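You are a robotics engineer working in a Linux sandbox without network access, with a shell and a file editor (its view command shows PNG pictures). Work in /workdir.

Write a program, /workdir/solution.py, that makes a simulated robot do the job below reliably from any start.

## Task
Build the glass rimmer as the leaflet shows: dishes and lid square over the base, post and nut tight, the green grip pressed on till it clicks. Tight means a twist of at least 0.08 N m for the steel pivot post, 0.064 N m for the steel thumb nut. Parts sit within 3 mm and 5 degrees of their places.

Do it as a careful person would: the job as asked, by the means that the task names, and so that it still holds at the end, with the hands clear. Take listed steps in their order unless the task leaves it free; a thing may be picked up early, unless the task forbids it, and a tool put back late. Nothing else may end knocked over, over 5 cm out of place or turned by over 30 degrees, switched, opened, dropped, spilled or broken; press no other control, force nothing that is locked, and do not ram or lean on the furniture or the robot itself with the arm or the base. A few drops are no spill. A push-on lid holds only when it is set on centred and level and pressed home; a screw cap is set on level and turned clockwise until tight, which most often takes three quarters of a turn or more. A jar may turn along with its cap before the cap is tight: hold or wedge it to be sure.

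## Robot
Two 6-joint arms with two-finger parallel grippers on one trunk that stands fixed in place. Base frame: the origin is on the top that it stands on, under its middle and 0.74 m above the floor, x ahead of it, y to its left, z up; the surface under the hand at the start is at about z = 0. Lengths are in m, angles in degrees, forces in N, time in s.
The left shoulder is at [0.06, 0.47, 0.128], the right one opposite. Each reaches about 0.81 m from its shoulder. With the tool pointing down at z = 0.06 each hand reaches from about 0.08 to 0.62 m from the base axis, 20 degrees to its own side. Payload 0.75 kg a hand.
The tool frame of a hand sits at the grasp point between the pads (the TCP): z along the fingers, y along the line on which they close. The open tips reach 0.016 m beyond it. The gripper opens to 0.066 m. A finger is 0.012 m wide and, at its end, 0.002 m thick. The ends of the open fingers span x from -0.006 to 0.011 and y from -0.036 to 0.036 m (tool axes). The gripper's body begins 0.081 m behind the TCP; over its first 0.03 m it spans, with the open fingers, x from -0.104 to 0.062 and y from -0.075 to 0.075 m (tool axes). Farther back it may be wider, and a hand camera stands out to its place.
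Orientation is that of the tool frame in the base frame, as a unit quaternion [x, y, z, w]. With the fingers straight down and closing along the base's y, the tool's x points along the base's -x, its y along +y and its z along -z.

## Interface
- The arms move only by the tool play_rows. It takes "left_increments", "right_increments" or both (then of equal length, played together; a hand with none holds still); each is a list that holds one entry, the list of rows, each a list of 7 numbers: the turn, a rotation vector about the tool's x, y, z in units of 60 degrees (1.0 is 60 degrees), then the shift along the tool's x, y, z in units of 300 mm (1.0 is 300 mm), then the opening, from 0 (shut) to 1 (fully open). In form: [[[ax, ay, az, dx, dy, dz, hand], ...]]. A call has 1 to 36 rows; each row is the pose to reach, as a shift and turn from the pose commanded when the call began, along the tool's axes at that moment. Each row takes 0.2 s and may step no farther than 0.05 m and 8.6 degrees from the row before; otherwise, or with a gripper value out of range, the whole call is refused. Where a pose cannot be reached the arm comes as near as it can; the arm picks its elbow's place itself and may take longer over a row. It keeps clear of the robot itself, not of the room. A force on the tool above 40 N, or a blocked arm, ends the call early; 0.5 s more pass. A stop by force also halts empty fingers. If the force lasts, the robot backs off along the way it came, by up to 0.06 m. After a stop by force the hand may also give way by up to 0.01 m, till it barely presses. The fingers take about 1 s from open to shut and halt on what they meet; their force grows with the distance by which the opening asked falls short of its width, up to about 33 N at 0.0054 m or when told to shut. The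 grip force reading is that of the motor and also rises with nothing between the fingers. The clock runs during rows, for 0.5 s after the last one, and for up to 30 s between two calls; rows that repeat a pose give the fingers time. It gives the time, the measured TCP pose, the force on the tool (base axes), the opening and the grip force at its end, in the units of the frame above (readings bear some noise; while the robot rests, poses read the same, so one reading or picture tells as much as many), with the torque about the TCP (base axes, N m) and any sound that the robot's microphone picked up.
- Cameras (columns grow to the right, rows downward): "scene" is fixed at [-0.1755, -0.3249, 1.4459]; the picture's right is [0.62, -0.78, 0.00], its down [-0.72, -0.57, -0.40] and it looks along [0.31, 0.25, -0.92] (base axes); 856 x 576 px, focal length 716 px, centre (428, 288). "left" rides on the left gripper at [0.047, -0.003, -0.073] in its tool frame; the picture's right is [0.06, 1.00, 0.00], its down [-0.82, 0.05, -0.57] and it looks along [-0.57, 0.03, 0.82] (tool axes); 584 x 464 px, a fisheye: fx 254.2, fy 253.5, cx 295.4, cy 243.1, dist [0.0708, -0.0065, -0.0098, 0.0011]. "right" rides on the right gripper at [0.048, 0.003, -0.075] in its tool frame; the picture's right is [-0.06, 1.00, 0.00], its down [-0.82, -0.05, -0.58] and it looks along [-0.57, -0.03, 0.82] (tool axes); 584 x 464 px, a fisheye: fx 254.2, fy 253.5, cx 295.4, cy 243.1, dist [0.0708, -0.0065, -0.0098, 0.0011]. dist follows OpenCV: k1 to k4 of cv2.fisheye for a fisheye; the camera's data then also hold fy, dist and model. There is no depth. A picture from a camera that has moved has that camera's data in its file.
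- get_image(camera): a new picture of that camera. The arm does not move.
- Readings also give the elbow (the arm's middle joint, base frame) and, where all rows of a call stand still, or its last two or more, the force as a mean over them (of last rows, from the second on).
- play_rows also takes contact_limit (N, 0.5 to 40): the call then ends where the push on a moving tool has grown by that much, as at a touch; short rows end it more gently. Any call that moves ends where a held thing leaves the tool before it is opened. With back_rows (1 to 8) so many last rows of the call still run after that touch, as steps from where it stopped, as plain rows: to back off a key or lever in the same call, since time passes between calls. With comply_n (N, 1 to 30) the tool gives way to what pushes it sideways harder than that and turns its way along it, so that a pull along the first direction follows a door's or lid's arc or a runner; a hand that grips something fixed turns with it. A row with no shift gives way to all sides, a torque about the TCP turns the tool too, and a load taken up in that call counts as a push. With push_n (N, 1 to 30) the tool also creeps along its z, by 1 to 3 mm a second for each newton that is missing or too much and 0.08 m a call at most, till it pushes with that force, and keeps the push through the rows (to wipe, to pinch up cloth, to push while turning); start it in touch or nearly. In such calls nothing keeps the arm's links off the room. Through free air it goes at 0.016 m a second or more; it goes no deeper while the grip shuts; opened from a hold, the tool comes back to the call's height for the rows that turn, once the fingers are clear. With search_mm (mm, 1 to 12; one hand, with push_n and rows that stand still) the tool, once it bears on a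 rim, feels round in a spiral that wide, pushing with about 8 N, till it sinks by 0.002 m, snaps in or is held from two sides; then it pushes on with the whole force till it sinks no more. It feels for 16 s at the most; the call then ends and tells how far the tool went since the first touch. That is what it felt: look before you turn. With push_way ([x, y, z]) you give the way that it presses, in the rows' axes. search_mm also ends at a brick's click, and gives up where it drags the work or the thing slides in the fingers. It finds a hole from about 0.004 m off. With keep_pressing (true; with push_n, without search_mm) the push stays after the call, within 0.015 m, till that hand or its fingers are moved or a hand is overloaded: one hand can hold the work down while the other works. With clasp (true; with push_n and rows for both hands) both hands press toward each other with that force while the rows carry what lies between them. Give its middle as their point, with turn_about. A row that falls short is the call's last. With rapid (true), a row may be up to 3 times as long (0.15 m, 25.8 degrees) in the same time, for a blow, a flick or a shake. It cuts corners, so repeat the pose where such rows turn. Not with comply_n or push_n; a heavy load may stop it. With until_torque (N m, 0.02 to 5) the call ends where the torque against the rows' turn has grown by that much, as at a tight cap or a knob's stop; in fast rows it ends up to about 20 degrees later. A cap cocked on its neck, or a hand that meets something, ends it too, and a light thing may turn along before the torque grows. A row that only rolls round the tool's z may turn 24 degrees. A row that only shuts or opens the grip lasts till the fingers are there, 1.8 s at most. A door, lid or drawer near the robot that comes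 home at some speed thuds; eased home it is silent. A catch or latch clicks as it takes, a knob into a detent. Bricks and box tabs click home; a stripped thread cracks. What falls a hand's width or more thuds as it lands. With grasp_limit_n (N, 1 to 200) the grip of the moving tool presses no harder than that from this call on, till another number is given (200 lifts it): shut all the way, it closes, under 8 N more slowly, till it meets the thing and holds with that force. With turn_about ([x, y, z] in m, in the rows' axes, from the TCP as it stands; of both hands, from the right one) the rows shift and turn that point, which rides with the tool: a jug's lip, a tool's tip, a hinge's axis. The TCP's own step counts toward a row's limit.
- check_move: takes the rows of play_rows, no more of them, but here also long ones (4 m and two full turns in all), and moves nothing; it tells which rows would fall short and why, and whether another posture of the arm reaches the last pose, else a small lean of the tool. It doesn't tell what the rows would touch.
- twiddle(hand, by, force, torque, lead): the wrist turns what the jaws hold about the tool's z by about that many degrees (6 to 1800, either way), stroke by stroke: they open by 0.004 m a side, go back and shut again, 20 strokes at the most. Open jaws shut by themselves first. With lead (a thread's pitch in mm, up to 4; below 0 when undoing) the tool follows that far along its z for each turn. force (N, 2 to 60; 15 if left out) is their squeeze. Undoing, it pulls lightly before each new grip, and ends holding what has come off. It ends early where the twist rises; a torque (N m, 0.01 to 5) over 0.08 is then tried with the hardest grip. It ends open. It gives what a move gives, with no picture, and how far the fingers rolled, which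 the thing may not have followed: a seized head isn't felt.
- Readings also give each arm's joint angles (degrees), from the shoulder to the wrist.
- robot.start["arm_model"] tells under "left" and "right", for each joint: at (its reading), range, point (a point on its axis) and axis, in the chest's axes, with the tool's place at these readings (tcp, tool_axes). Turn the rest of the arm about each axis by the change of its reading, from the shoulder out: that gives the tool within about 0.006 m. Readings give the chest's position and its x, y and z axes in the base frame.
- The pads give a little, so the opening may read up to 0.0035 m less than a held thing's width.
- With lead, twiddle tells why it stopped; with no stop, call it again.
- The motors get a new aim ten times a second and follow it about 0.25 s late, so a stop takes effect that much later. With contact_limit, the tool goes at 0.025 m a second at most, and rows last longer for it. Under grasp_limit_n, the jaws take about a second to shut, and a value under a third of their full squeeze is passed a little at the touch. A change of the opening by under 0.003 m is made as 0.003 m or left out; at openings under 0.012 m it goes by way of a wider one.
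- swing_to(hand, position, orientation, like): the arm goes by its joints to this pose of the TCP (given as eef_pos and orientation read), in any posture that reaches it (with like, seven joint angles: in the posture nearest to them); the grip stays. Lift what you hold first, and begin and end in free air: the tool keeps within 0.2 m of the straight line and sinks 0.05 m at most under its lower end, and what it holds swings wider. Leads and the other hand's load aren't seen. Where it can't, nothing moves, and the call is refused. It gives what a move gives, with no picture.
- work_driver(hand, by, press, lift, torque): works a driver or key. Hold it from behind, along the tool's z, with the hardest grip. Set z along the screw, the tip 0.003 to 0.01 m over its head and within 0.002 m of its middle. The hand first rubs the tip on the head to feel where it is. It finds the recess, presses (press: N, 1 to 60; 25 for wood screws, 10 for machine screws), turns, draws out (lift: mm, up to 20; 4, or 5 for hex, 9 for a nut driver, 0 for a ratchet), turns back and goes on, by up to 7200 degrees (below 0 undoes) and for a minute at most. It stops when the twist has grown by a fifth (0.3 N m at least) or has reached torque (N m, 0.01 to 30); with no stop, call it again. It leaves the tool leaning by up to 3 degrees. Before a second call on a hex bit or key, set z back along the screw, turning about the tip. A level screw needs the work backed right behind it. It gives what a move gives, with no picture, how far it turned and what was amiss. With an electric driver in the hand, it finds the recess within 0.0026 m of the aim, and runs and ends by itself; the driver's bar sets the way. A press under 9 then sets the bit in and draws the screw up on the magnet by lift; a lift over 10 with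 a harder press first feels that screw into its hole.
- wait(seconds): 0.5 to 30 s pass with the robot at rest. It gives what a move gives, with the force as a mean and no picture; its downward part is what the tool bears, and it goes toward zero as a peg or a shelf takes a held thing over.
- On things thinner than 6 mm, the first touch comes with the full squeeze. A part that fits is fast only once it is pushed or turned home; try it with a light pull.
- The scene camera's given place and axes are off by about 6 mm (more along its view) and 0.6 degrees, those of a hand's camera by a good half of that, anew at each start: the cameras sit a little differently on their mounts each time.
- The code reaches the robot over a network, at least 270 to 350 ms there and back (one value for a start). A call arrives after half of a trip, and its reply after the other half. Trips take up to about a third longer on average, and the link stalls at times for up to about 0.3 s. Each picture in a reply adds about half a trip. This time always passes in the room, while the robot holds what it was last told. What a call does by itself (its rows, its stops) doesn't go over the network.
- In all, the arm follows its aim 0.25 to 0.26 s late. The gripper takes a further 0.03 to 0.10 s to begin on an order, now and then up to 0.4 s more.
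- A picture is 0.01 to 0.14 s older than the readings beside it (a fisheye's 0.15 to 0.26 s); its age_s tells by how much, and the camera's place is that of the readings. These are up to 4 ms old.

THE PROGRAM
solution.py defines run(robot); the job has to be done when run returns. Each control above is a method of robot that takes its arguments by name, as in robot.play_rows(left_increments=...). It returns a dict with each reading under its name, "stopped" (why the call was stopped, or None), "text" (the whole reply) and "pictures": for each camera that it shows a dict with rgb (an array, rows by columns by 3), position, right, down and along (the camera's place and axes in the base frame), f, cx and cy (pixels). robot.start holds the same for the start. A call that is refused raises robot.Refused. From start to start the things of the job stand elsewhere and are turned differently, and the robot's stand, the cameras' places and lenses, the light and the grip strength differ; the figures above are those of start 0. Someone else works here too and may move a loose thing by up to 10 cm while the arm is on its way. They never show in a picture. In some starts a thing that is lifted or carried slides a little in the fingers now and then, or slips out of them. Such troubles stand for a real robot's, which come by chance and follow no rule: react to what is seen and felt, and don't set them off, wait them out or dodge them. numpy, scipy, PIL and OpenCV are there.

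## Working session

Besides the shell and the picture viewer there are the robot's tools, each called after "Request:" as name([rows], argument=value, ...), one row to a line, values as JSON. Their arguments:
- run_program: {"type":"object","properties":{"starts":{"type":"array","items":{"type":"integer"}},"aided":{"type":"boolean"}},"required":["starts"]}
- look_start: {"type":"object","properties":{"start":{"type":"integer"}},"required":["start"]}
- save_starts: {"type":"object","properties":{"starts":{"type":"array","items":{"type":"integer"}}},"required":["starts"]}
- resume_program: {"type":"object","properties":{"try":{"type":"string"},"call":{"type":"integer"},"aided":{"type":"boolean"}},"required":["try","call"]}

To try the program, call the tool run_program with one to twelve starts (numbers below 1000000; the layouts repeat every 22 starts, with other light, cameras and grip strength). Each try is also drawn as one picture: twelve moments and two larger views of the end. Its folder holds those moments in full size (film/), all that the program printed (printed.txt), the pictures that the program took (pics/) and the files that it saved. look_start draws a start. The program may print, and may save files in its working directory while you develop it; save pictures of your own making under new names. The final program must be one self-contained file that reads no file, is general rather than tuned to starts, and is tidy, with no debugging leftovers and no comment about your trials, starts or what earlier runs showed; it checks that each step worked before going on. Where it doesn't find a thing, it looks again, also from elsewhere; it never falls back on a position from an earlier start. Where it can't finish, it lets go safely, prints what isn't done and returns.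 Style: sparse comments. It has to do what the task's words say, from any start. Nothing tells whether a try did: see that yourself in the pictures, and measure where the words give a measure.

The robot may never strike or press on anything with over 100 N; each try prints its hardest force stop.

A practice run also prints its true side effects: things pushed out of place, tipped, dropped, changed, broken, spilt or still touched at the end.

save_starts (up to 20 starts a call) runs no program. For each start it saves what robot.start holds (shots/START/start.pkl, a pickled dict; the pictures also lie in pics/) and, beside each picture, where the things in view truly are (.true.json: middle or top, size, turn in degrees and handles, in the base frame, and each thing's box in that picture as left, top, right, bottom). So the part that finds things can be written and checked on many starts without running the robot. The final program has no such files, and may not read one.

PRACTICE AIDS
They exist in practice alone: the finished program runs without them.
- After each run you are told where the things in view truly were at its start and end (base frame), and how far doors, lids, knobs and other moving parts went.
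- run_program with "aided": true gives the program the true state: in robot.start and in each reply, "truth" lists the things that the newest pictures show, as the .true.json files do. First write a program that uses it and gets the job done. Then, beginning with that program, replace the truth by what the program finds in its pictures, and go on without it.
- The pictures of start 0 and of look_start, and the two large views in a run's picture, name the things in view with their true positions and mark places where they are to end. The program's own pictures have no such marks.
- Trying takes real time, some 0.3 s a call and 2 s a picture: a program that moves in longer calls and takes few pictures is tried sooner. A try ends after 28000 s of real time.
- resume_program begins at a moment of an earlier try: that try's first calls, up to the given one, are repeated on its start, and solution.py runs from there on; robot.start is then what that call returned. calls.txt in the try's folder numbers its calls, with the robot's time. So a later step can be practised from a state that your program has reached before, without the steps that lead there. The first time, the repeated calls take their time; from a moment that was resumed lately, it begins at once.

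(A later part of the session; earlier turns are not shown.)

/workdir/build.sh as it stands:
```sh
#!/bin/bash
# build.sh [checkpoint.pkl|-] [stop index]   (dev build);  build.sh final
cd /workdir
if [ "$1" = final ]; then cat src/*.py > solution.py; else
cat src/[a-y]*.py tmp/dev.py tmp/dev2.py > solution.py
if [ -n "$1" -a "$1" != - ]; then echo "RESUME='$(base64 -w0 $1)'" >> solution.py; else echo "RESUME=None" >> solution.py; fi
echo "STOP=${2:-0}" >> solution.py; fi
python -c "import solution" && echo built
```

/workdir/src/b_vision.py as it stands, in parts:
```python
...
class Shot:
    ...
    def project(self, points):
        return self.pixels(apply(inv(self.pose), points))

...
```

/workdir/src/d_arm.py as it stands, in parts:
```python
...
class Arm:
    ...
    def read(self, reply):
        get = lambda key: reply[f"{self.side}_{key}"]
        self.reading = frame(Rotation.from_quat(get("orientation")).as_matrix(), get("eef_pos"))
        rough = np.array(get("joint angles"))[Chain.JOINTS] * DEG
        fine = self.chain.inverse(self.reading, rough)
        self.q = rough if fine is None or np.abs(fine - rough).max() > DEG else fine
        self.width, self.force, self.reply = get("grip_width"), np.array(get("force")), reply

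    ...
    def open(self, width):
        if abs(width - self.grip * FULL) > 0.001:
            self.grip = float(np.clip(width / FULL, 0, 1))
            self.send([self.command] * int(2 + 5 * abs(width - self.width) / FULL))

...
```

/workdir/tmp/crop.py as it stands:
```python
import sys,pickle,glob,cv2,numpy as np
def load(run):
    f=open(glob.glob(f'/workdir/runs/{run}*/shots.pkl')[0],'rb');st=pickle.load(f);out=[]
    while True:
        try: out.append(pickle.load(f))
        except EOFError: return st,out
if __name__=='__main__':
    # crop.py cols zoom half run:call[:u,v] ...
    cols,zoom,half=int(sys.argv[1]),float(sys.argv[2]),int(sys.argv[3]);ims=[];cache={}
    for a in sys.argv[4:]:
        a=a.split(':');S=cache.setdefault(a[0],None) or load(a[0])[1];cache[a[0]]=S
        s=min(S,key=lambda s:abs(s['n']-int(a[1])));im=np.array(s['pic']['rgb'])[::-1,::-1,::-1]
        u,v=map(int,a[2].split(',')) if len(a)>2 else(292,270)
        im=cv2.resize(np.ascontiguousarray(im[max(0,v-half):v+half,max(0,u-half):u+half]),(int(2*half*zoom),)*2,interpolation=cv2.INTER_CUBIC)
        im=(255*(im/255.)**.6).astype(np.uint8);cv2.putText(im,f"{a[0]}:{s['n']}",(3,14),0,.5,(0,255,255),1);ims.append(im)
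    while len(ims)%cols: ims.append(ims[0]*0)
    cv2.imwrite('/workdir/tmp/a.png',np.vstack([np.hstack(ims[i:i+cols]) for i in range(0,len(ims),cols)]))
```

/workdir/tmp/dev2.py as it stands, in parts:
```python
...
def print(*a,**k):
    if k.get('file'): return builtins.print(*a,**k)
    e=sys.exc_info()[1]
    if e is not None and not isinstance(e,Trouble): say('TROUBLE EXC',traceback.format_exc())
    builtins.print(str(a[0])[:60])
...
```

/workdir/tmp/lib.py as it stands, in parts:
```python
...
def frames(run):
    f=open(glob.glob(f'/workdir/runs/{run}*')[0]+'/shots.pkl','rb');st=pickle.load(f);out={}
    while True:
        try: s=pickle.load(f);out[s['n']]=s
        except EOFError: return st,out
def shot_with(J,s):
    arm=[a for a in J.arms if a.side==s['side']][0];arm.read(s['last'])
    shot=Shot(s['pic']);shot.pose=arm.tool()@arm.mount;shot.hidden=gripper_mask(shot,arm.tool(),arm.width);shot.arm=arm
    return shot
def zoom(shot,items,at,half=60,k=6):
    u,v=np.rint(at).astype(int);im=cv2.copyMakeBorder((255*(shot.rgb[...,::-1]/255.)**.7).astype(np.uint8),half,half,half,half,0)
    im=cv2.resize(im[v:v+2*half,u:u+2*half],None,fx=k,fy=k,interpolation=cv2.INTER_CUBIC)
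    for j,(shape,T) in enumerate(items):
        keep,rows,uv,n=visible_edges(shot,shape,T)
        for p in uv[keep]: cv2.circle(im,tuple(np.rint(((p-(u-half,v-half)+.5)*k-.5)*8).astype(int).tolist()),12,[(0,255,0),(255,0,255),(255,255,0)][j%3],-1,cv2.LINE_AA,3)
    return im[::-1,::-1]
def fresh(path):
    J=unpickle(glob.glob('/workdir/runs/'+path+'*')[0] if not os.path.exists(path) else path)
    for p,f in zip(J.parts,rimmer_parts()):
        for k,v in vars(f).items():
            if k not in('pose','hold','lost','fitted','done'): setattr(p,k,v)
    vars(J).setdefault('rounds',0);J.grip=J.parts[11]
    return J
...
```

```bash
cd /workdir && cat tmp/dev.py tmp/dev2.py tmp/lib.py tmp/l.sh tmp/m.py tmp/t8.py tmp/t12.py
```

```text
# ---- development harness
import pickle, io, base64, time, traceback, zlib
np.set_printoptions(precision=1,suppress=True,linewidth=200)
NAMES={'black rimmer base':'black base','steel pivot post':'steel post','yellow sponge ring':'yellow sponge','white salt dish':'white dish','pink sugar dish':'pink dish','red spice dish':'red dish','black rimmer lid':'black lid','steel thumb nut':'steel nut','green lid grip':'green grip','brass spacer':'brass spacer'}
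def tpose(x):
    p=np.array(x['centre'],float)
    if x['size'][0]>.15: p=p-heading(x['yaw']*DEG)*(x['size'][0]/2-.06)
    p[2]-=x['size'][2]/2
    if not x.get('tilt'): p[2]=x['foot_top_z'][0]
    return upright(p,x.get('yaw',0)*DEG)
class Tap:
    def __init__(s,r):
        s.r=r;s.start=r.start;s.Refused=r.Refused;s.n=0;s.f=open('log.txt','w');s.truth=r.start.get('truth');s.clock=0;s.pics=0
        s.shots=open('shots.pkl','wb');s.last={a:b for a,b in r.start.items() if a not in('text','pictures','truth')};pickle.dump(dict(r.start),s.shots)
    def say(s,*a):
        print(f'[{s.n} {s.clock:.0f}s p{s.pics}]',*a,file=s.f,flush=True)
    def __getattr__(s,name):
        def call(**k):
            try: r=getattr(s.r,name)(**k)
            except s.r.Refused as e:
                s.say('REFUSED',name,e);raise
            s.n+=1;s.clock=r.get('clock',s.clock);s.pics+=name=='get_image'
            if r.get('truth'): s.truth=r['truth']
            if name=='get_image': pickle.dump(dict(n=s.n,side=k['camera'],pic=dict(r['pictures'][k['camera']]),last=s.last,truth=r.get('truth')),s.shots);s.shots.flush()
            elif 'clock' in r: s.last={a:b for a,b in r.items() if a not in('text','pictures','truth')}
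            known=('stops so far','clock','left_','right_','chest','left joints allow','right joints allow')
            extra=[l for l in r.get('text','').split('\n') if l and not l.startswith(known)]
            if name not in('get_image','check_move') and (r.get('stopped') or name!='play_rows' or len(extra)>0): s.say('  >',name,{a:b for a,b in k.items() if 'incr' not in a},' | '.join(extra)[:600])
            return r
        return call
TAP=None
def say(*a): TAP.say(*a)
def show(T): return f'{np.round(T[:3,3]*1e3,1)} yaw {yaw_of(T)/DEG:.1f} z {np.round(T[:2,2]/DEG,1)}'
def showg(g): return f'{np.round(g[:3]*1e3,1)}mm {np.round(g[3:]/DEG,1)}deg'
def true(part):
    L=[x for x in TAP.truth or [] if NAMES.get(x['name'])==part.name]
    return min(L,key=lambda x:norm(np.array(x['centre'])-part.pose[:3,3])) if L else None
def showt(part):
    x=true(part);return 'unseen' if x is None else f"{np.round(tpose(x)[:3,3]*1e3)} yaw {x.get('yaw')} tilt {x.get('tilt')}"
class _P(pickle.Pickler):
    def persistent_id(s,o):
        if o is TAP: return 'robot'
        if isinstance(o,type) and globals().get(o.__name__) is o and o.__module__==Tap.__module__: return o.__name__
class _U(pickle.Unpickler):
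    def persistent_load(s,k): return TAP if k=='robot' else globals()[k]
def checkpoint(job,name):
    b=io.BytesIO();_P(b).dump((TAP.n,job));open(f'ck_{name}_{TAP.n}.pkl','wb').write(zlib.compress(b.getvalue()));say('== checkpoint',name)
def snap(shot,items,name):
    im=(255*(shot.rgb[...,::-1]/255.)**.7).astype(np.uint8);im=cv2.resize(im,None,fx=2,fy=2,interpolation=cv2.INTER_CUBIC)
    for k,(shape,T,bl) in enumerate(items):
        keep,rows,uv,n=visible_edges(shot,shape,T,bl)
        for p in uv[keep]: cv2.circle(im,tuple(np.rint(((p+.5)*2-.5)*8).astype(int).tolist()),7,[(0,255,0),(255,0,255),(255,255,0)][k%3],-1,cv2.LINE_AA,3)
    cv2.imwrite(f'o{TAP.n:04d}_{name}.jpg',im[::-1,::-1],[1,88])
def run(robot):
    global TAP
    TAP=Tap(robot)
    try:
        job=None
        if RESUME:
            TAP.n,job=_U(io.BytesIO(zlib.decompress(base64.b64decode(RESUME)))).load()
            for p,f in zip(job.parts,rimmer_parts()):
                for k,v in vars(f).items():
                    if k not in('pose','hold','lost','fitted','done'): setattr(p,k,v)
            vars(job).setdefault('rounds',0);job.grip=job.parts[11]
            for a in job.arms: vars(a).setdefault('clicked',False)
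        main(TAP,job)
    except Exception as e:
        say(traceback.format_exc());print('EXC',repr(e)[:200])


# ---- logging wrappers
def wrap_method(cls,name,before=None,after=None):
    f=getattr(cls,name)
    def g(s,*a,**k):
        c=before(s,*a,**k) if before else None
        r=f(s,*a,**k)
        if after: after(c,r,s,*a,**k)
        return r
    setattr(cls,name,g)
def rel(part):
    x=true(part)
    if x is None: return 'unseen'
    T=tpose(x)
    if part.small: d=apply(part.pose,[0,0,part.height/2])-x['centre']
    else: d=(part.pose-T)[:3,3]
    return f"err {np.round(d*1e3,1)}"+(f" yaw {wrap(yaw_of(part.pose)-yaw_of(T))/DEG:.1f}" if part.eyed else '')+(f" tilt {tilt_of(part.pose)/DEG:.0f}/{x['tilt']}" if x['tilt']>1 or tilt_of(part.pose)>.03 else '')
LAST=[]
_search=search
def search(*a,**k):
    f=_search(*a,**k);LAST.append(f);del LAST[:-16];return f
ITEMS=[]
def _flush():
    if ITEMS:
        shot,n=ITEMS[0];m=TAP.n;TAP.n=n;snap(shot,ITEMS[1:],shot.arm.side);TAP.n=m;ITEMS.clear()
def _shot(c,r,s,arm): _flush();ITEMS.append((r,TAP.n))
wrap_method(Map,'shoot',None,_shot)
def _pre(s,shot,part=None,*a,**k): LAST.clear();return (part or shot.arm.held).pose,shot.arm.held and shot.arm.held.hold
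def _scores(): return '/'.join(f'{f.score:.2f}' for f in LAST)+f' s{LAST[-1].seen:.2f}'
EACH=[]
def _track(c,r,s,shot,part,alone=False):
    ITEMS.extend((p.shape,p.pose,s.blockers(p)) for p in s.parts if p is part or p.fitted and part is s.base)
    n=1+sum(p.fitted for p in s.parts)*(part is s.base and not alone);n=n if n>1 and r else 0
    top=[p for p in s.parts if p.eyed and p.fitted]
    say('  see',part.name,'/'.join(f'{f.score:.2f}' for f in LAST[:len(LAST)-n]),f's{LAST[0].seen:.2f}',' '.join(f'{f.score*100:.0f}' for f in LAST[len(LAST)-n:]),'' if r else 'MISS','d',np.round(gap(c[0],part.pose)[:3]*1e3,1),rel(part),('skews '+' '.join(f'{s.skew(p)/DEG:.1f}' for p in top)) if top and part is s.base else '')
wrap_method(Hands,'track',_pre,_track)
def _refit(c,r,s,shot):
    p=shot.arm.held;ITEMS.append((p.shape,p.pose,()));say('  held',p.name,_scores(),'d',showg(gap(c[1],p.hold)),rel(p))
wrap_method(Hands,'refit',_pre,_refit)
def _note(c,r,s,shot,part,fit):
    ITEMS.append((part.shape,part.pose,()));say(' NOTE',part.name,f'{fit.score:.2f}',np.round(part.pose[:3,3]*1e3),rel(part))
wrap_method(Hands,'note',None,_note)
wrap_method(Hands,'take',lambda s,arm,part,way,*a:say('TAKE',arm.side,part.name,'direct' if way.direct else 'STAGE',f'yaw {hand_yaw(way.tool(part.pose))/DEG:.0f} lean {180-tilt_of(way.tool(part.pose))/DEG:.0f}',np.round(arm.solve(way.tool(part.pose))/DEG)),lambda c,r,s,arm,*a:say(' width',arm.width,arm.reply[arm.side+'_finger_force']))
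wrap_method(Hands,'inspect',lambda s,p:say('INSPECT',p.name))
wrap_method(Hands,'survey',lambda s,a,st:say('SURVEY',a.side,st))
wrap_method(Hands,'set_down',lambda s,a:say('SET DOWN',a.held.name))
wrap_method(Hands,'let_go',None,lambda c,r,s,a,k:say(' let go'))
wrap_method(Arm,'push',None,lambda c,r,s,goal,*a:say(' push',showg(gap(goal,s.tool())),s.force,s.held and np.round(apply(s.tool()@s.held.hold,PIVOT*s.held.eyed)[2]*1e3,1)))
wrap_method(Arm,'settle',lambda *a,**k:TAP.n,lambda c,r,s,goal,*a,**k:say('  settle',r,TAP.n-c,showg(gap(goal,s.tool()))))
ROLLS=[]
def _roll(c,r,s,a):
    if a>0: ROLLS.append(f"{'*' if a<.3 else ''}{r*100:.0f}")
    elif ROLLS: say(' rolls',' '.join(ROLLS));ROLLS.clear()
wrap_method(Arm,'roll',None,_roll)
def _fix(s,part,z,*a):
    if ROLLS: say(' rolls',' '.join(ROLLS));ROLLS.clear()
    c=PIVOT*part.eyed;say('FIX',part.name,np.round((apply(part.pose,c)-apply(s.place(part,z),c))*1e3,1),f'skew {s.skew(part)/DEG:.1f}' if part.eyed else '','TRUE',showt(part),'base',showt(s.base))
wrap_method(Job,'fix',_fix)
wrap_method(Job,'mate',lambda s,a,top,*k:say('MATE',a.held.name,top))
wrap_method(Job,'fit',lambda s,p:(checkpoint(s,p.kind),say('FIT',p.name,f'cpu {time.process_time():.0f}')))
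def _init(s,*a):
    Exception.__init__(s,*a);say('TROUBLE',*a,[f.name for f in traceback.extract_stack() if f.name not in('g','_init','run','main','<module>')][-7:]);_flush()
Trouble.__init__=_init
wrap_method(Job,'on_rimmer',None,lambda c,r,s,p:r and say('THERE',p.name,show(p.pose),showt(p)))
wrap_method(Job,'prepare',None,lambda c,r,s:say('LOST',[p.name for p in s.parts if p.lost],[np.round(a.errors[:6]/DEG,1) for a in s.arms]))
import sys,builtins
def print(*a,**k):
    if k.get('file'): return builtins.print(*a,**k)
    e=sys.exc_info()[1]
    if e is not None and not isinstance(e,Trouble): say('TROUBLE EXC',traceback.format_exc())
    builtins.print(str(a[0])[:60])
PF=[]
def _pl(c,r,s,commands,**k):
    if not PF: PF.append(open('poses.txt','w'))
    T=s.tool();print(TAP.n,s.side[0],len(commands),np.round(T[:3,3]*1e3,1),'z',np.round(T[:2,2]/DEG,1),'cmd',np.round(gap(T,s.tool(s.command))[:3]*1e3,1),'dq',np.round((s.q-c)/DEG,2).tolist(),'lead',np.round((s.command-s.q)/DEG,2).tolist(),'F',s.force,'w',s.width,file=PF[0],flush=True)
wrap_method(Arm,'send',lambda s,*a,**k:s.q,_pl)
def main(robot,J):
    J=J or Job(robot)
    try:
        if STOP:
            J.parts[STOP:]=[p for p in J.parts[STOP:]]
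            f=Job.fit
            def fit(s,p):
                if s.parts.index(p)>=STOP: checkpoint(s,p.kind);raise KeyboardInterrupt
                f(s,p)
            Job.fit=fit
        J.build();J.attempt(J.recover);say('BUILT',tskews());print('built')
    except KeyboardInterrupt: say('PAUSED')
    finally: _flush()
def tskews():
    t={x['name']:x for x in TAP.truth or []};B=t.get('black rimmer base')
    return B and [round(float(-apply(inv(tpose(B)),tpose(t[k])[:3,3])[1]/.082/DEG),1) for k in ('white salt dish','pink sugar dish','red spice dish','black rimmer lid') if k in t]
def _quiet(s,*a):
    global say
    old=say;say=lambda *a:a[0]=='FIX' or old(*a);return old
def _skews(c,r,s):
    global say
    say=c;ITEMS[1:]=[(p.shape,p.pose,()) for p in s.parts if p.eyed];say('SKEWS',[round(s.skew(p)/DEG,1) for p in r],'true',np.array(tskews()))
wrap_method(Job,'measure_skews',_quiet,_skews)
wrap_method(Job,'nudge',None,lambda c,r,s,p,b:say('NUDGE',p.name,round(b*1e3,1),round(r*1e3,1)))
import glob,sys,pickle,json,time,os
sys.path.insert(0,'/workdir/tmp')
from crop import load
for _f in sorted(glob.glob('/workdir/src/[a-y]*.py'))+['/workdir/tmp/dev.py']: exec(compile(open(_f).read(),_f,'exec'))
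def unpickle(path):
    return _U(io.BytesIO(zlib.decompress(open(path,'rb').read()))).load()[1]
def frames(run):
    f=open(glob.glob(f'/workdir/runs/{run}*')[0]+'/shots.pkl','rb');st=pickle.load(f);out={}
    while True:
        try: s=pickle.load(f);out[s['n']]=s
        except EOFError: return st,out
def shot_with(J,s):
    arm=[a for a in J.arms if a.side==s['side']][0];arm.read(s['last'])
    shot=Shot(s['pic']);shot.pose=arm.tool()@arm.mount;shot.hidden=gripper_mask(shot,arm.tool(),arm.width);shot.arm=arm
    return shot
def zoom(shot,items,at,half=60,k=6):
    u,v=np.rint(at).astype(int);im=cv2.copyMakeBorder((255*(shot.rgb[...,::-1]/255.)**.7).astype(np.uint8),half,half,half,half,0)
    im=cv2.resize(im[v:v+2*half,u:u+2*half],None,fx=k,fy=k,interpolation=cv2.INTER_CUBIC)
    for j,(shape,T) in enumerate(items):
        keep,rows,uv,n=visible_edges(shot,shape,T)
        for p in uv[keep]: cv2.circle(im,tuple(np.rint(((p-(u-half,v-half)+.5)*k-.5)*8).astype(int).tolist()),12,[(0,255,0),(255,0,255),(255,255,0)][j%3],-1,cv2.LINE_AA,3)
    return im[::-1,::-1]
def fresh(path):
    J=unpickle(glob.glob('/workdir/runs/'+path+'*')[0] if not os.path.exists(path) else path)
    for p,f in zip(J.parts,rimmer_parts()):
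        for k,v in vars(f).items():
            if k not in('pose','hold','lost','fitted','done'): setattr(p,k,v)
    vars(J).setdefault('rounds',0);J.grip=J.parts[11]
    return J
Arm.may_go=lambda s,T:True
#!/bin/bash
# l.sh run from to [grep]
awk -v a=$2 -v b=$3 '{n=substr($1,2)+0; if(substr($1,1,1)!="[" || (n>=a&&n<=b)) print}' /workdir/runs/$1*/log.txt | grep -E "${4:-.}" | sed -E 's/ [0-9]+s p[0-9]+\]/]/; s/look (left|right) //; s/(steel|brass|black|yellow|green) //; s/  */ /g; s/\[ /[/g; s/\. /  /g; s/  */ /g; s/(mm|deg|innov|change|tilt) ?//g' | cut -c1-${W:-170}
import sys,cv2,numpy as np,glob
# m.py run cols scale [crop x0,y0,x1,y1] names...
run,cols,sc=sys.argv[1],int(sys.argv[2]),float(sys.argv[3]);a=sys.argv[4:]
crop=None
if a and ',' in a[0]: crop=[int(v) for v in a[0].split(',')];a=a[1:]
d=glob.glob(f'/workdir/runs/{run}*')[0]
fs=sorted(glob.glob(d+'/o*.jpg'))
if a: fs=[f for n in a for f in fs if int(f.split('/')[-1][1:5])==int(n)]
ims=[]
for f in fs:
    im=cv2.imread(f)
    if crop: im=im[crop[1]:crop[3],crop[0]:crop[2]]
    im=cv2.resize(im,None,fx=sc,fy=sc,interpolation=cv2.INTER_AREA)
    cv2.putText(im,f.split('/')[-1][1:-4],(3,14),0,.5,(0,255,255),1);ims.append(im)
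while len(ims)%cols: ims.append(ims[0]*0)
cv2.imwrite('/workdir/tmp/a.png',np.vstack([np.hstack(ims[i:i+cols]) for i in range(0,len(ims),cols)]))

exec(open('/workdir/tmp/lib.py').read())
def note(s,shot,p,fit):
    t=[x['centre'] for x in F[n]['truth'] if NAMES.get(x['name'])==p.name];c=apply(fit.pose,EZ*p.height/2)
    ok=t and min(norm(c-a) for a in t)<.045
    if not ok: print('  FALSE',run,n,p.name,np.round(c*1e3),round(fit.score,2))
    else: C[p.kind]=C.get(p.kind,0)+1
    if not p.small: p.pose=fit.pose;p.lost=False
Hands.note=note
for run,ck,lo,hi in eval(sys.argv[1]):
  st,F=frames(run);C={};t0=time.time()
  if ck: J=fresh(run+'/'+ck)
  else:
    class R: start=st
    J=Job(R)
    for a in J.arms: J.map.fit_mount(a,st['pictures'][a.side])
  for n in F:
    if lo<n<hi:
        for p in J.parts: p.lost=not p.done
        J.scan(shot_with(J,F[n]))
  print(run,C,round(time.time()-t0))
exec(open('/workdir/tmp/lib.py').read())
class TAP_: truth=None
TAP=TAP_
def test(run,ck,calls,prep):
    st,F=frames(run)
    for n in calls:
        n=min(k for k in F if k>=n)
        J=fresh(f'{run}/{ck}');prep(J);shot=shot_with(J,F[n]);TAP.truth=F[n]['truth'];lost=[p for p in J.parts if p.lost];t=time.time()
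        J.scan(shot)
        print(run,n,shot.arm.side,np.round(shot.arm.tool()[:3,3]*1e3),f'{time.time()-t:.1f}s',[(p.name,show(p.pose),showt(p)) for p in lost if not p.lost])
def p94(J): J.parts[7].pose=shifted(J.base.pose,EZ*.14)
test('040_start94','ck_dish_521',range(522,570,3),p94)
```

```bash
cd /workdir && ls runs | tail -15 && ls runs/040_start98* | grep -v jpg | head -30 && ./build.sh runs/040_start98*/ck_nut_833.pkl
```

```text
039_start57
039_start60
039_start82
040_start101
040_start103
040_start104
040_start105
040_start89
040_start90
040_start93
040_start94
040_start95
040_start96
040_start98
040_start99
calls.txt
ck_base_57.pkl
ck_dish_483.pkl
ck_dish_594.pkl
ck_dish_615.pkl
ck_dish_708.pkl
ck_lid_790.pkl
ck_nut_1049.pkl
ck_nut_1055.pkl
ck_nut_1081.pkl
ck_nut_1136.pkl
ck_nut_1141.pkl
ck_nut_833.pkl
ck_nut_915.pkl
ck_nut_967.pkl
ck_post_149.pkl
ck_post_304.pkl
ck_post_94.pkl
ck_spacer_548.pkl
ck_spacer_663.pkl
ck_spacer_749.pkl
ck_sponge_440.pkl
film
film.png
log.txt
pics
poses.txt
printed.txt
shots.pkl
solution.py
built
```

```bash
cd /workdir && ls runs/040_start101*/ck* runs/040_start94*/ck*; W=150 tmp/l.sh 040_start94 515 580 'TROUBLE|BUILT|FIT|LOST|SKEWS|NUDGE|THERE|NOTE|TAKE|SET|held|rolls|  >' | sed -E "s/\['_run.*'attempt',//" | head -30
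```

```text
runs/040_start101/ck_base_53.pkl
runs/040_start101/ck_dish_1097.pkl
runs/040_start101/ck_dish_1214.pkl
runs/040_start101/ck_dish_1367.pkl
runs/040_start101/ck_dish_1487.pkl
runs/040_start101/ck_dish_564.pkl
runs/040_start101/ck_dish_703.pkl
runs/040_start101/ck_dish_790.pkl
runs/040_start101/ck_dish_813.pkl
runs/040_start101/ck_dish_833.pkl
runs/040_start101/ck_dish_980.pkl
runs/040_start101/ck_post_179.pkl
runs/040_start101/ck_post_247.pkl
runs/040_start101/ck_post_78.pkl
runs/040_start101/ck_spacer_653.pkl
runs/040_start101/ck_spacer_747.pkl
runs/040_start101/ck_sponge_426.pkl
runs/040_start101/ck_sponge_456.pkl
runs/040_start101/ck_sponge_531.pkl
runs/040_start94/ck_base_50.pkl
runs/040_start94/ck_dish_297.pkl
runs/040_start94/ck_dish_375.pkl
runs/040_start94/ck_dish_450.pkl
runs/040_start94/ck_dish_521.pkl
runs/040_start94/ck_dish_627.pkl
runs/040_start94/ck_dish_670.pkl
runs/040_start94/ck_dish_713.pkl
runs/040_start94/ck_dish_781.pkl
runs/040_start94/ck_dish_825.pkl
runs/040_start94/ck_post_78.pkl
runs/040_start94/ck_spacer_327.pkl
runs/040_start94/ck_spacer_413.pkl
runs/040_start94/ck_sponge_246.pkl
[519] TROUBLE the red dish is no longer in the fingers  'recover', 'look', 'lose']
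[521] FIT red dish cpu 72
[554] NOTE red dish 0.49 [357 124 4.] err [73.2 120.1 -78.7] yaw -120.5 7/13
 J.build();J.attempt(J.recover);say('BUILT',tskews());print('built')
```

Request:
resume_program(try="040_start98", call=833, aided=true)

```text
start 98: the program ran to its end; ended at 2564 s after 337 calls; force stops 0; side effects: rim nut is still touched; picture: runs/041_start98/film.png
truly, at the start (base frame, m): black rimmer base middle [0.285, -0.008, 0.013], turned -63.0 degrees; yellow sponge ring middle [0.508, -0.421, 0.018], turned 109.0 degrees; white salt dish middle [0.105, -0.265, 0.011], turned 94.0 degrees; brass spacer middle [0.291, 0.186, 0.015], turned 142.0 degrees; pink sugar dish middle [0.418, 0.382, 0.02], turned 81.0 degrees; brass spacer middle [0.297, 0.264, 0.015], turned -119.0 degrees; red spice dish middle [0.27, 0.385, 0.02], turned -90.0 degrees; brass spacer middle [0.238, 0.233, 0.015], turned 180.0 degrees; black rimmer lid middle [0.469, -0.224, 0.022], turned 112.0 degrees; steel pivot post middle [0.323, -0.422, 0.062], turned -179.0 degrees; steel thumb nut middle [0.383, 0.221, 0.018], turned 108.0 degrees; green lid grip middle [0.185, -0.453, 0.014], turned -89.0 degrees; left rimmer board middle [0.348, 0.328, 0.005], turned -90.0 degrees; right rimmer board middle [0.361, -0.327, 0.011], turned -89.0 degrees; rimmer leaflet middle [0.616, 0.383, 0.133], turned -90.0 degrees
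truly, at the end (base frame, m): black rimmer base middle [0.263, -0.004, 0.013], turned 179.0 degrees; white salt dish middle [0.264, -0.003, 0.037], turned 179.0 degrees; brass spacer middle [0.201, -0.003, 0.086], turned 73.0 degrees; pink sugar dish middle [0.264, -0.003, 0.059], turned 179.0 degrees; brass spacer middle [0.201, -0.003, 0.042], turned 161.0 degrees; red spice dish middle [0.264, -0.003, 0.081], turned 179.0 degrees; brass spacer middle [0.201, -0.003, 0.064], turned -5.0 degrees; black rimmer lid middle [0.264, -0.004, 0.105], turned 179.0 degrees; steel pivot post middle [0.2, -0.003, 0.061], turned 38.0 degrees; steel thumb nut middle [0.195, -0.003, 0.15], turned -87.0 degrees; green lid grip middle [0.185, -0.453, 0.014], turned -89.0 degrees; right rimmer board middle [0.364, -0.324, 0.011], turned -90.0 degrees; left rimmer board middle [0.359, 0.323, 0.005], turned -89.0 degrees
Trouble: <lambda>() got an unexpected keyword argument 'pass
Trouble: <lambda>() got an unexpected keyword argument 'pass
Trouble: the steel nut isn't where it was.
Trouble: <lambda>() got an unexpected keyword argument 'pass
Trouble: <lambda>() got an unexpected keyword argument 'pass
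Trouble: <lambda>() got an unexpected keyword argument 'pass
Trouble: <lambda>() got an unexpected keyword argument 'pass
Trouble: <lambda>() got an unexpected keyword argument 'pass
EXC
```

```bash
cd /workdir && sed -i "s/lambda s,a,top,\*k:say('MATE'/lambda s,a,top,*k,**kk:say('MATE'/" tmp/dev2.py && ./build.sh runs/040_start98*/ck_nut_833.pkl && W=150 tmp/l.sh 041_start98 833 1200 'TROUBLE|BUILT|FIT|LOST|SKEWS|NUDGE|THERE|NOTE|TAKE|SET|rolls|  >' | sed -E "s/\['_run.*'attempt',//" | head -50
```

```text
built
[833] FIT nut cpu 1
[840] NOTE nut 0.74 [392 216 7.] err [-4.5 -0.9 -2.9]
[840] TAKE left nut direct yaw 91 lean 0 [37 21 101 -0 57 129.]
[856] TROUBLE EXC Traceback (most recent call last):
[862] SET DOWN nut
[872] FIT nut cpu 11
[876] NOTE nut 0.63 [444 73 -3.] err [0.6 -0.1 -3.1]
[876] TAKE left nut direct yaw 73 lean 0 [46 47 57 -0 76 119.]
[900] TROUBLE EXC Traceback (most recent call last):
[906] SET DOWN nut
[916] FIT nut cpu 19
[919] NOTE nut 0.62 [445 71 -3.] err [-0.2 0.2 -3.9]
[919] TAKE left nut direct yaw 75 lean 0 [46 47 56 -0 76 121.]
[922] TROUBLE the nut isn't where it was ['build', 'attempt', 'fit', 'fit_nut', 'pick', 'take', 'look']
[932] NOTE grip 0.56 [182 -455 12.] err [2.1 4 4.3] 53/88
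[946] NOTE nut 0.49 [385 92 5.] err [-2.9 4.3 4.3]
[953] FIT nut cpu 38
[955] NOTE nut 0.71 [385 87 -3.] err [-3.3 -0.5 -3.5]
[955] TAKE left nut direct yaw 77 lean 0 [50 36 77 -0 66 127.]
[970] TROUBLE EXC Traceback (most recent call last):
[975] SET DOWN nut
[985] FIT nut cpu 47
[989] NOTE nut 0.64 [443 72 -3.] err [-0.3 -0.1 -3.2]
[989] TAKE left nut direct yaw 79 lean 0 [46 47 57 -0 76 126.]
[1012] TROUBLE EXC Traceback (most recent call last):
[1017] SET DOWN nut
[1027] FIT nut cpu 56
[1030] NOTE nut 0.60 [446 71 -3.] err [0.6 0.6 -3.9]
[1030] TAKE left nut direct yaw 79 lean 0 [46 48 56 -1 76 126.]
[1056] TROUBLE EXC Traceback (most recent call last):
[1061] SET DOWN nut
[1079] NOTE grip 0.57 [181 -457 13.] err [1.2 2.1 4.4] 54/88
[1093] NOTE nut 0.45 [435 87 17.] err [-8.3 18.8 16.6]
[1100] FIT nut cpu 81
[1102] NOTE nut 0.68 [439 68 -3.] err [-3.7 0.1 -3.5]
[1102] TAKE left nut direct yaw 83 lean 0 [47 47 57 -1 75 130.]
[1130] TROUBLE EXC Traceback (most recent call last):
[1135] SET DOWN nut
[1145] FIT nut cpu 90
[1148] NOTE nut 0.63 [443 72 -3.] err [-0.9 0.6 -3.9]
[1148] TAKE left nut direct yaw 81 lean 0 [46 47 57 -0 76 128.]
[1170] TROUBLE EXC Traceback (most recent call last):
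[1170] TROUBLE a step failed again and again ['_run_module_as_main', '_run_code', 'build', 'attempt']
 J.build();J.attempt(J.recover);say('BUILT',tskews());print('built')
```

Request:
resume_program(try="040_start98", call=833, aided=true)

```text
start 98: the program ran to its end; ended at 4013 s after 1287 calls; force stops 0; side effects: rim grip is still touched; picture: runs/042_start98/film.png
truly, at the start (base frame, m): black rimmer base middle [0.285, -0.008, 0.013], turned -63.0 degrees; yellow sponge ring middle [0.508, -0.421, 0.018], turned 109.0 degrees; white salt dish middle [0.105, -0.265, 0.011], turned 94.0 degrees; brass spacer middle [0.291, 0.186, 0.015], turned 142.0 degrees; pink sugar dish middle [0.418, 0.382, 0.02], turned 81.0 degrees; brass spacer middle [0.297, 0.264, 0.015], turned -119.0 degrees; red spice dish middle [0.27, 0.385, 0.02], turned -90.0 degrees; brass spacer middle [0.238, 0.233, 0.015], turned 180.0 degrees; black rimmer lid middle [0.469, -0.224, 0.022], turned 112.0 degrees; steel pivot post middle [0.323, -0.422, 0.062], turned -179.0 degrees; steel thumb nut middle [0.383, 0.221, 0.018], turned 108.0 degrees; green lid grip middle [0.185, -0.453, 0.014], turned -89.0 degrees; left rimmer board middle [0.348, 0.328, 0.005], turned -90.0 degrees; right rimmer board middle [0.361, -0.327, 0.011], turned -89.0 degrees; rimmer leaflet middle [0.616, 0.383, 0.133], turned -90.0 degrees
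truly, at the end (base frame, m): black rimmer base middle [0.247, 0.003, 0.013], turned 163.0 degrees; white salt dish middle [0.248, 0.004, 0.037], turned 164.0 degrees; brass spacer middle [0.187, 0.021, 0.086], turned 59.0 degrees; pink sugar dish middle [0.249, 0.004, 0.059], turned 164.0 degrees; brass spacer middle [0.187, 0.021, 0.042], turned 146.0 degrees; red spice dish middle [0.249, 0.005, 0.081], turned 165.0 degrees; brass spacer middle [0.187, 0.021, 0.064], turned -20.0 degrees; black rimmer lid middle [0.249, 0.006, 0.105], turned 166.0 degrees; steel pivot post middle [0.187, 0.021, 0.061], turned 22.0 degrees; steel thumb nut middle [0.187, 0.021, 0.109], turned -27.0 degrees; green lid grip middle [0.265, 0.0, 0.133], turned 110.0 degrees; left rimmer board middle [0.359, 0.323, 0.005], turned -89.0 degrees; rimmer leaflet middle [0.616, 0.383, 0.133], turned -90.0 degrees; right rimmer board middle [0.364, -0.324, 0.011], turned -90.0 degrees
Trouble: the green grip won't go on.
Trouble: the green grip won't go on.
Trouble: the green grip won't go on.
Trouble: the green grip won't go on.
Trouble: the green grip won't go on.
Trouble: the green grip won't go on.
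Trouble: the green grip won't go on.
Trouble: the green grip won't go on.
EXC
```

```bash
cd /workdir && W=170 tmp/l.sh 042_start98 833 1130 'TROUBLE|BUILT|FIT|LOST|SKEWS|NUDGE|THERE|NOTE|TAKE|SET|rolls|  >|held.*grip|push|width|MATE' | sed -E "s/\['_run.*'attempt',//" | head -70
```

```text
[833] FIT nut cpu 0
[840] NOTE nut 0.74 [392 216 7.] err [-4.4 -0.9 -2.9]
[840] TAKE left nut direct yaw 86 lean 0 [37 21 101 -0 57 124.]
[849] width 0.0287 32.4
[856] MATE nut 0.1145
[871] push [1.1 -0.1 1.6][0 -0.1 0.1][2.4 -3.1 6.3] 107.1
[889] rolls *12 *8 *9 *13 *9 *8 *9 *14 *8 *12 *12 *9 *11
[901] rolls 9 8 12 14 10 12
[917] rolls 10 13 6 8 11 13
[935] rolls 13 8 7 11 8 11
[951] rolls 9 8 7 15 11 7
[969] rolls 9 5 11 8 8 11
[988] rolls 8 6 9 7 11 10
[1004] rolls 6 8 10 9 9 8
[1018] rolls 8 13 11 11 10 11
[1038] rolls 7 12 17 *13 *21 *23 *28 *22 *10 *23 *32 *28
[1039] FIT grip cpu 19
[1056] NOTE grip 0.48 [175 -452 15.] err [0.2 0.6 0.6] 90/88
[1058] TAKE right grip STAGE yaw -2 lean 30 [3 -1 144 4 68 4.]
[1075] width 0.0268 33.1
[1076] held grip 0.46/0.47 s0.62 d [0.2 0.1 -0.9][0 0 -0.]err [0.9 0.2 0.8] 90/88
[1078] held grip 0.54/0.56 s0.65 d [0 0.2 0.3][0 0 -0.]err [0.6 0.5 0.1] 90/88
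[1078] SET DOWN grip
[1084] held grip 0.56/0.59 s0.61 d [-1 -0 -1.6][0 0 -0.]err [-0.2 0.4 4.6] 20/158
[1085] push [0.5 -1.5 5.1][0 -0 0.4][1.2 0.7 9.1] 8.9
[1086] push [1.3 -1.8 8.3][0.1 -0 0.1][3.9 -2.7 11.2] 6.9
[1097] NOTE grip 0.54 [401 -73 -2.] err [1.4 -0.8 -2.3] 0/180
[1097] TAKE right grip direct yaw -76 lean 0 [49 41 69 1 71 126.]
[1106] width 0.0265 33.2
[1107] held grip 0.34/0.36 s0.59 d [0 0 0.][0 0 -0.]err [-0.3 -1.3 -0.2] 0/180
[1109] held grip 0.49/0.48 s0.58 d [-0.1 -0.2 0.4][-0 -0 0.]err [-0.3 -1 -0.7] 1/179
[1112] held grip 0.54/0.57 s0.58 d [0.7 -0.1 -0.9][-0 -0 0.]err [-0.2 -0.9 -0.1] 0/180
[1112] MATE grip 0.118
[1119] held grip 0.61/0.62 s0.56 d [0.4 0.2 -1.3][0 0 -0.]err [-0.9 -0.9 0.9] 1/180
[1123] held grip 0.65/0.66 s0.56 d [0.2 0 -0.3][0 -0 -0.]err [-0.9 -0.4 0.9] 1/180
[1124] push [0.4 -1.4 9.6][0.3 -0.5 0.3][2.6 7 15 ] 118.6
 J.build();J.attempt(J.recover);say('BUILT',tskews());print('built')
```

```bash
cd /workdir && cat > tmp/t13.py <<'E'
exec(open('/workdir/tmp/lib.py').read())
st,F=frames('042_start98');J=fresh('042_start98/ck_grip_1039')
ims=[]
for n in F:
    if 1039<n<1113:
        s=F[n];t=[x for x in s['truth'] if 'grip' in x['name']]
        if not t: continue
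        shot=shot_with(J,s);uv=shot.project(np.array(t[0]['centre']))
        im=zoom(shot,[],uv,40,3).copy();cv2.putText(im,f"{n} t{t[0]['tilt']}",(3,14),0,.5,(0,255,255),1);ims.append(im)
print(t)
while len(ims)%6: ims.append(ims[0]*0)
cv2.imwrite('tmp/a.png',np.vstack([np.hstack(ims[i:i+6]) for i in range(0,len(ims),6)]))
E
python tmp/t13.py; W=170 tmp/l.sh 042_start98 1039 1100 | head -50
```

```text
[{'name': 'green lid grip', 'centre': [0.263, -0.004, 0.152], 'size': [0.028, 0.028, 0.02], 'yaw': 87.0, 'tilt': 180, 'foot_top_z': [0.142, 0.163]}]
[1039] == checkpoint grip
[1039] FIT grip cpu 19
[1039] INSPECT grip
[1056] NOTE grip 0.48 [175 -452 15.] err [0.2 0.6 0.6] 90/88
[1058] TAKE right grip STAGE yaw -2 lean 30 [3 -1 144 4 68 4.]
[1064] see grip 0.40/0.40 s1.00 d [0.3 0 -0.8] err [0.5 0.6 -0.2] 90/88 
[1066] see grip 0.37/0.37 s1.00 d [-0.2 -0 -1.3] err [0.3 0.6 -1.5] 90/88 
[1073] settle True 6 [-0.2 0.9 -0.1][0.3 -0.2 -0 ]
[1074] see grip 0.40/0.42 s1.00 d [0.3 -0.3 1.5] err [0.6 0.5 -0.1] 90/88 
[1075] width 0.0268 33.1
[1076] held grip 0.46/0.47 s0.62 d [0.2 0.1 -0.9][0 0 -0.]err [0.9 0.2 0.8] 90/88
[1078] held grip 0.54/0.56 s0.65 d [0 0.2 0.3][0 0 -0.]err [0.6 0.5 0.1] 90/88
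[1078] SET DOWN grip
[1084] held grip 0.56/0.59 s0.61 d [-1 -0 -1.6][0 0 -0.]err [-0.2 0.4 4.6] 20/158
[1085] push [0.5 -1.5 5.1][0 -0 0.4][1.2 0.7 9.1] 8.9
[1086] push [1.3 -1.8 8.3][0.1 -0 0.1][3.9 -2.7 11.2] 6.9
[1087] let go
[1088] INSPECT grip
[1097] NOTE grip 0.54 [401 -73 -2.] err [1.4 -0.8 -2.3] 0/180
[1097] TAKE right grip direct yaw -76 lean 0 [49 41 69 1 71 126.]
 File "solution.py", line 2097, in run
 main(TAP,job)
 ~~~~^^^^^^^^^
 File "solution.py", line 2187, in main
 J.build();J.attempt(J.recover);say('BUILT',tskews());print('built')
 ~~~~~~~^^
 File "solution.py", line 2029, in build
 self.attempt(self.fit, part)
 ~~~~~~~~~~~~^^^^^^^^^^^^^^^^
 File "solution.py", line 2022, in attempt
 raise Trouble("a step failed again and again")
<run_path>.Trouble: a step failed again and again
```

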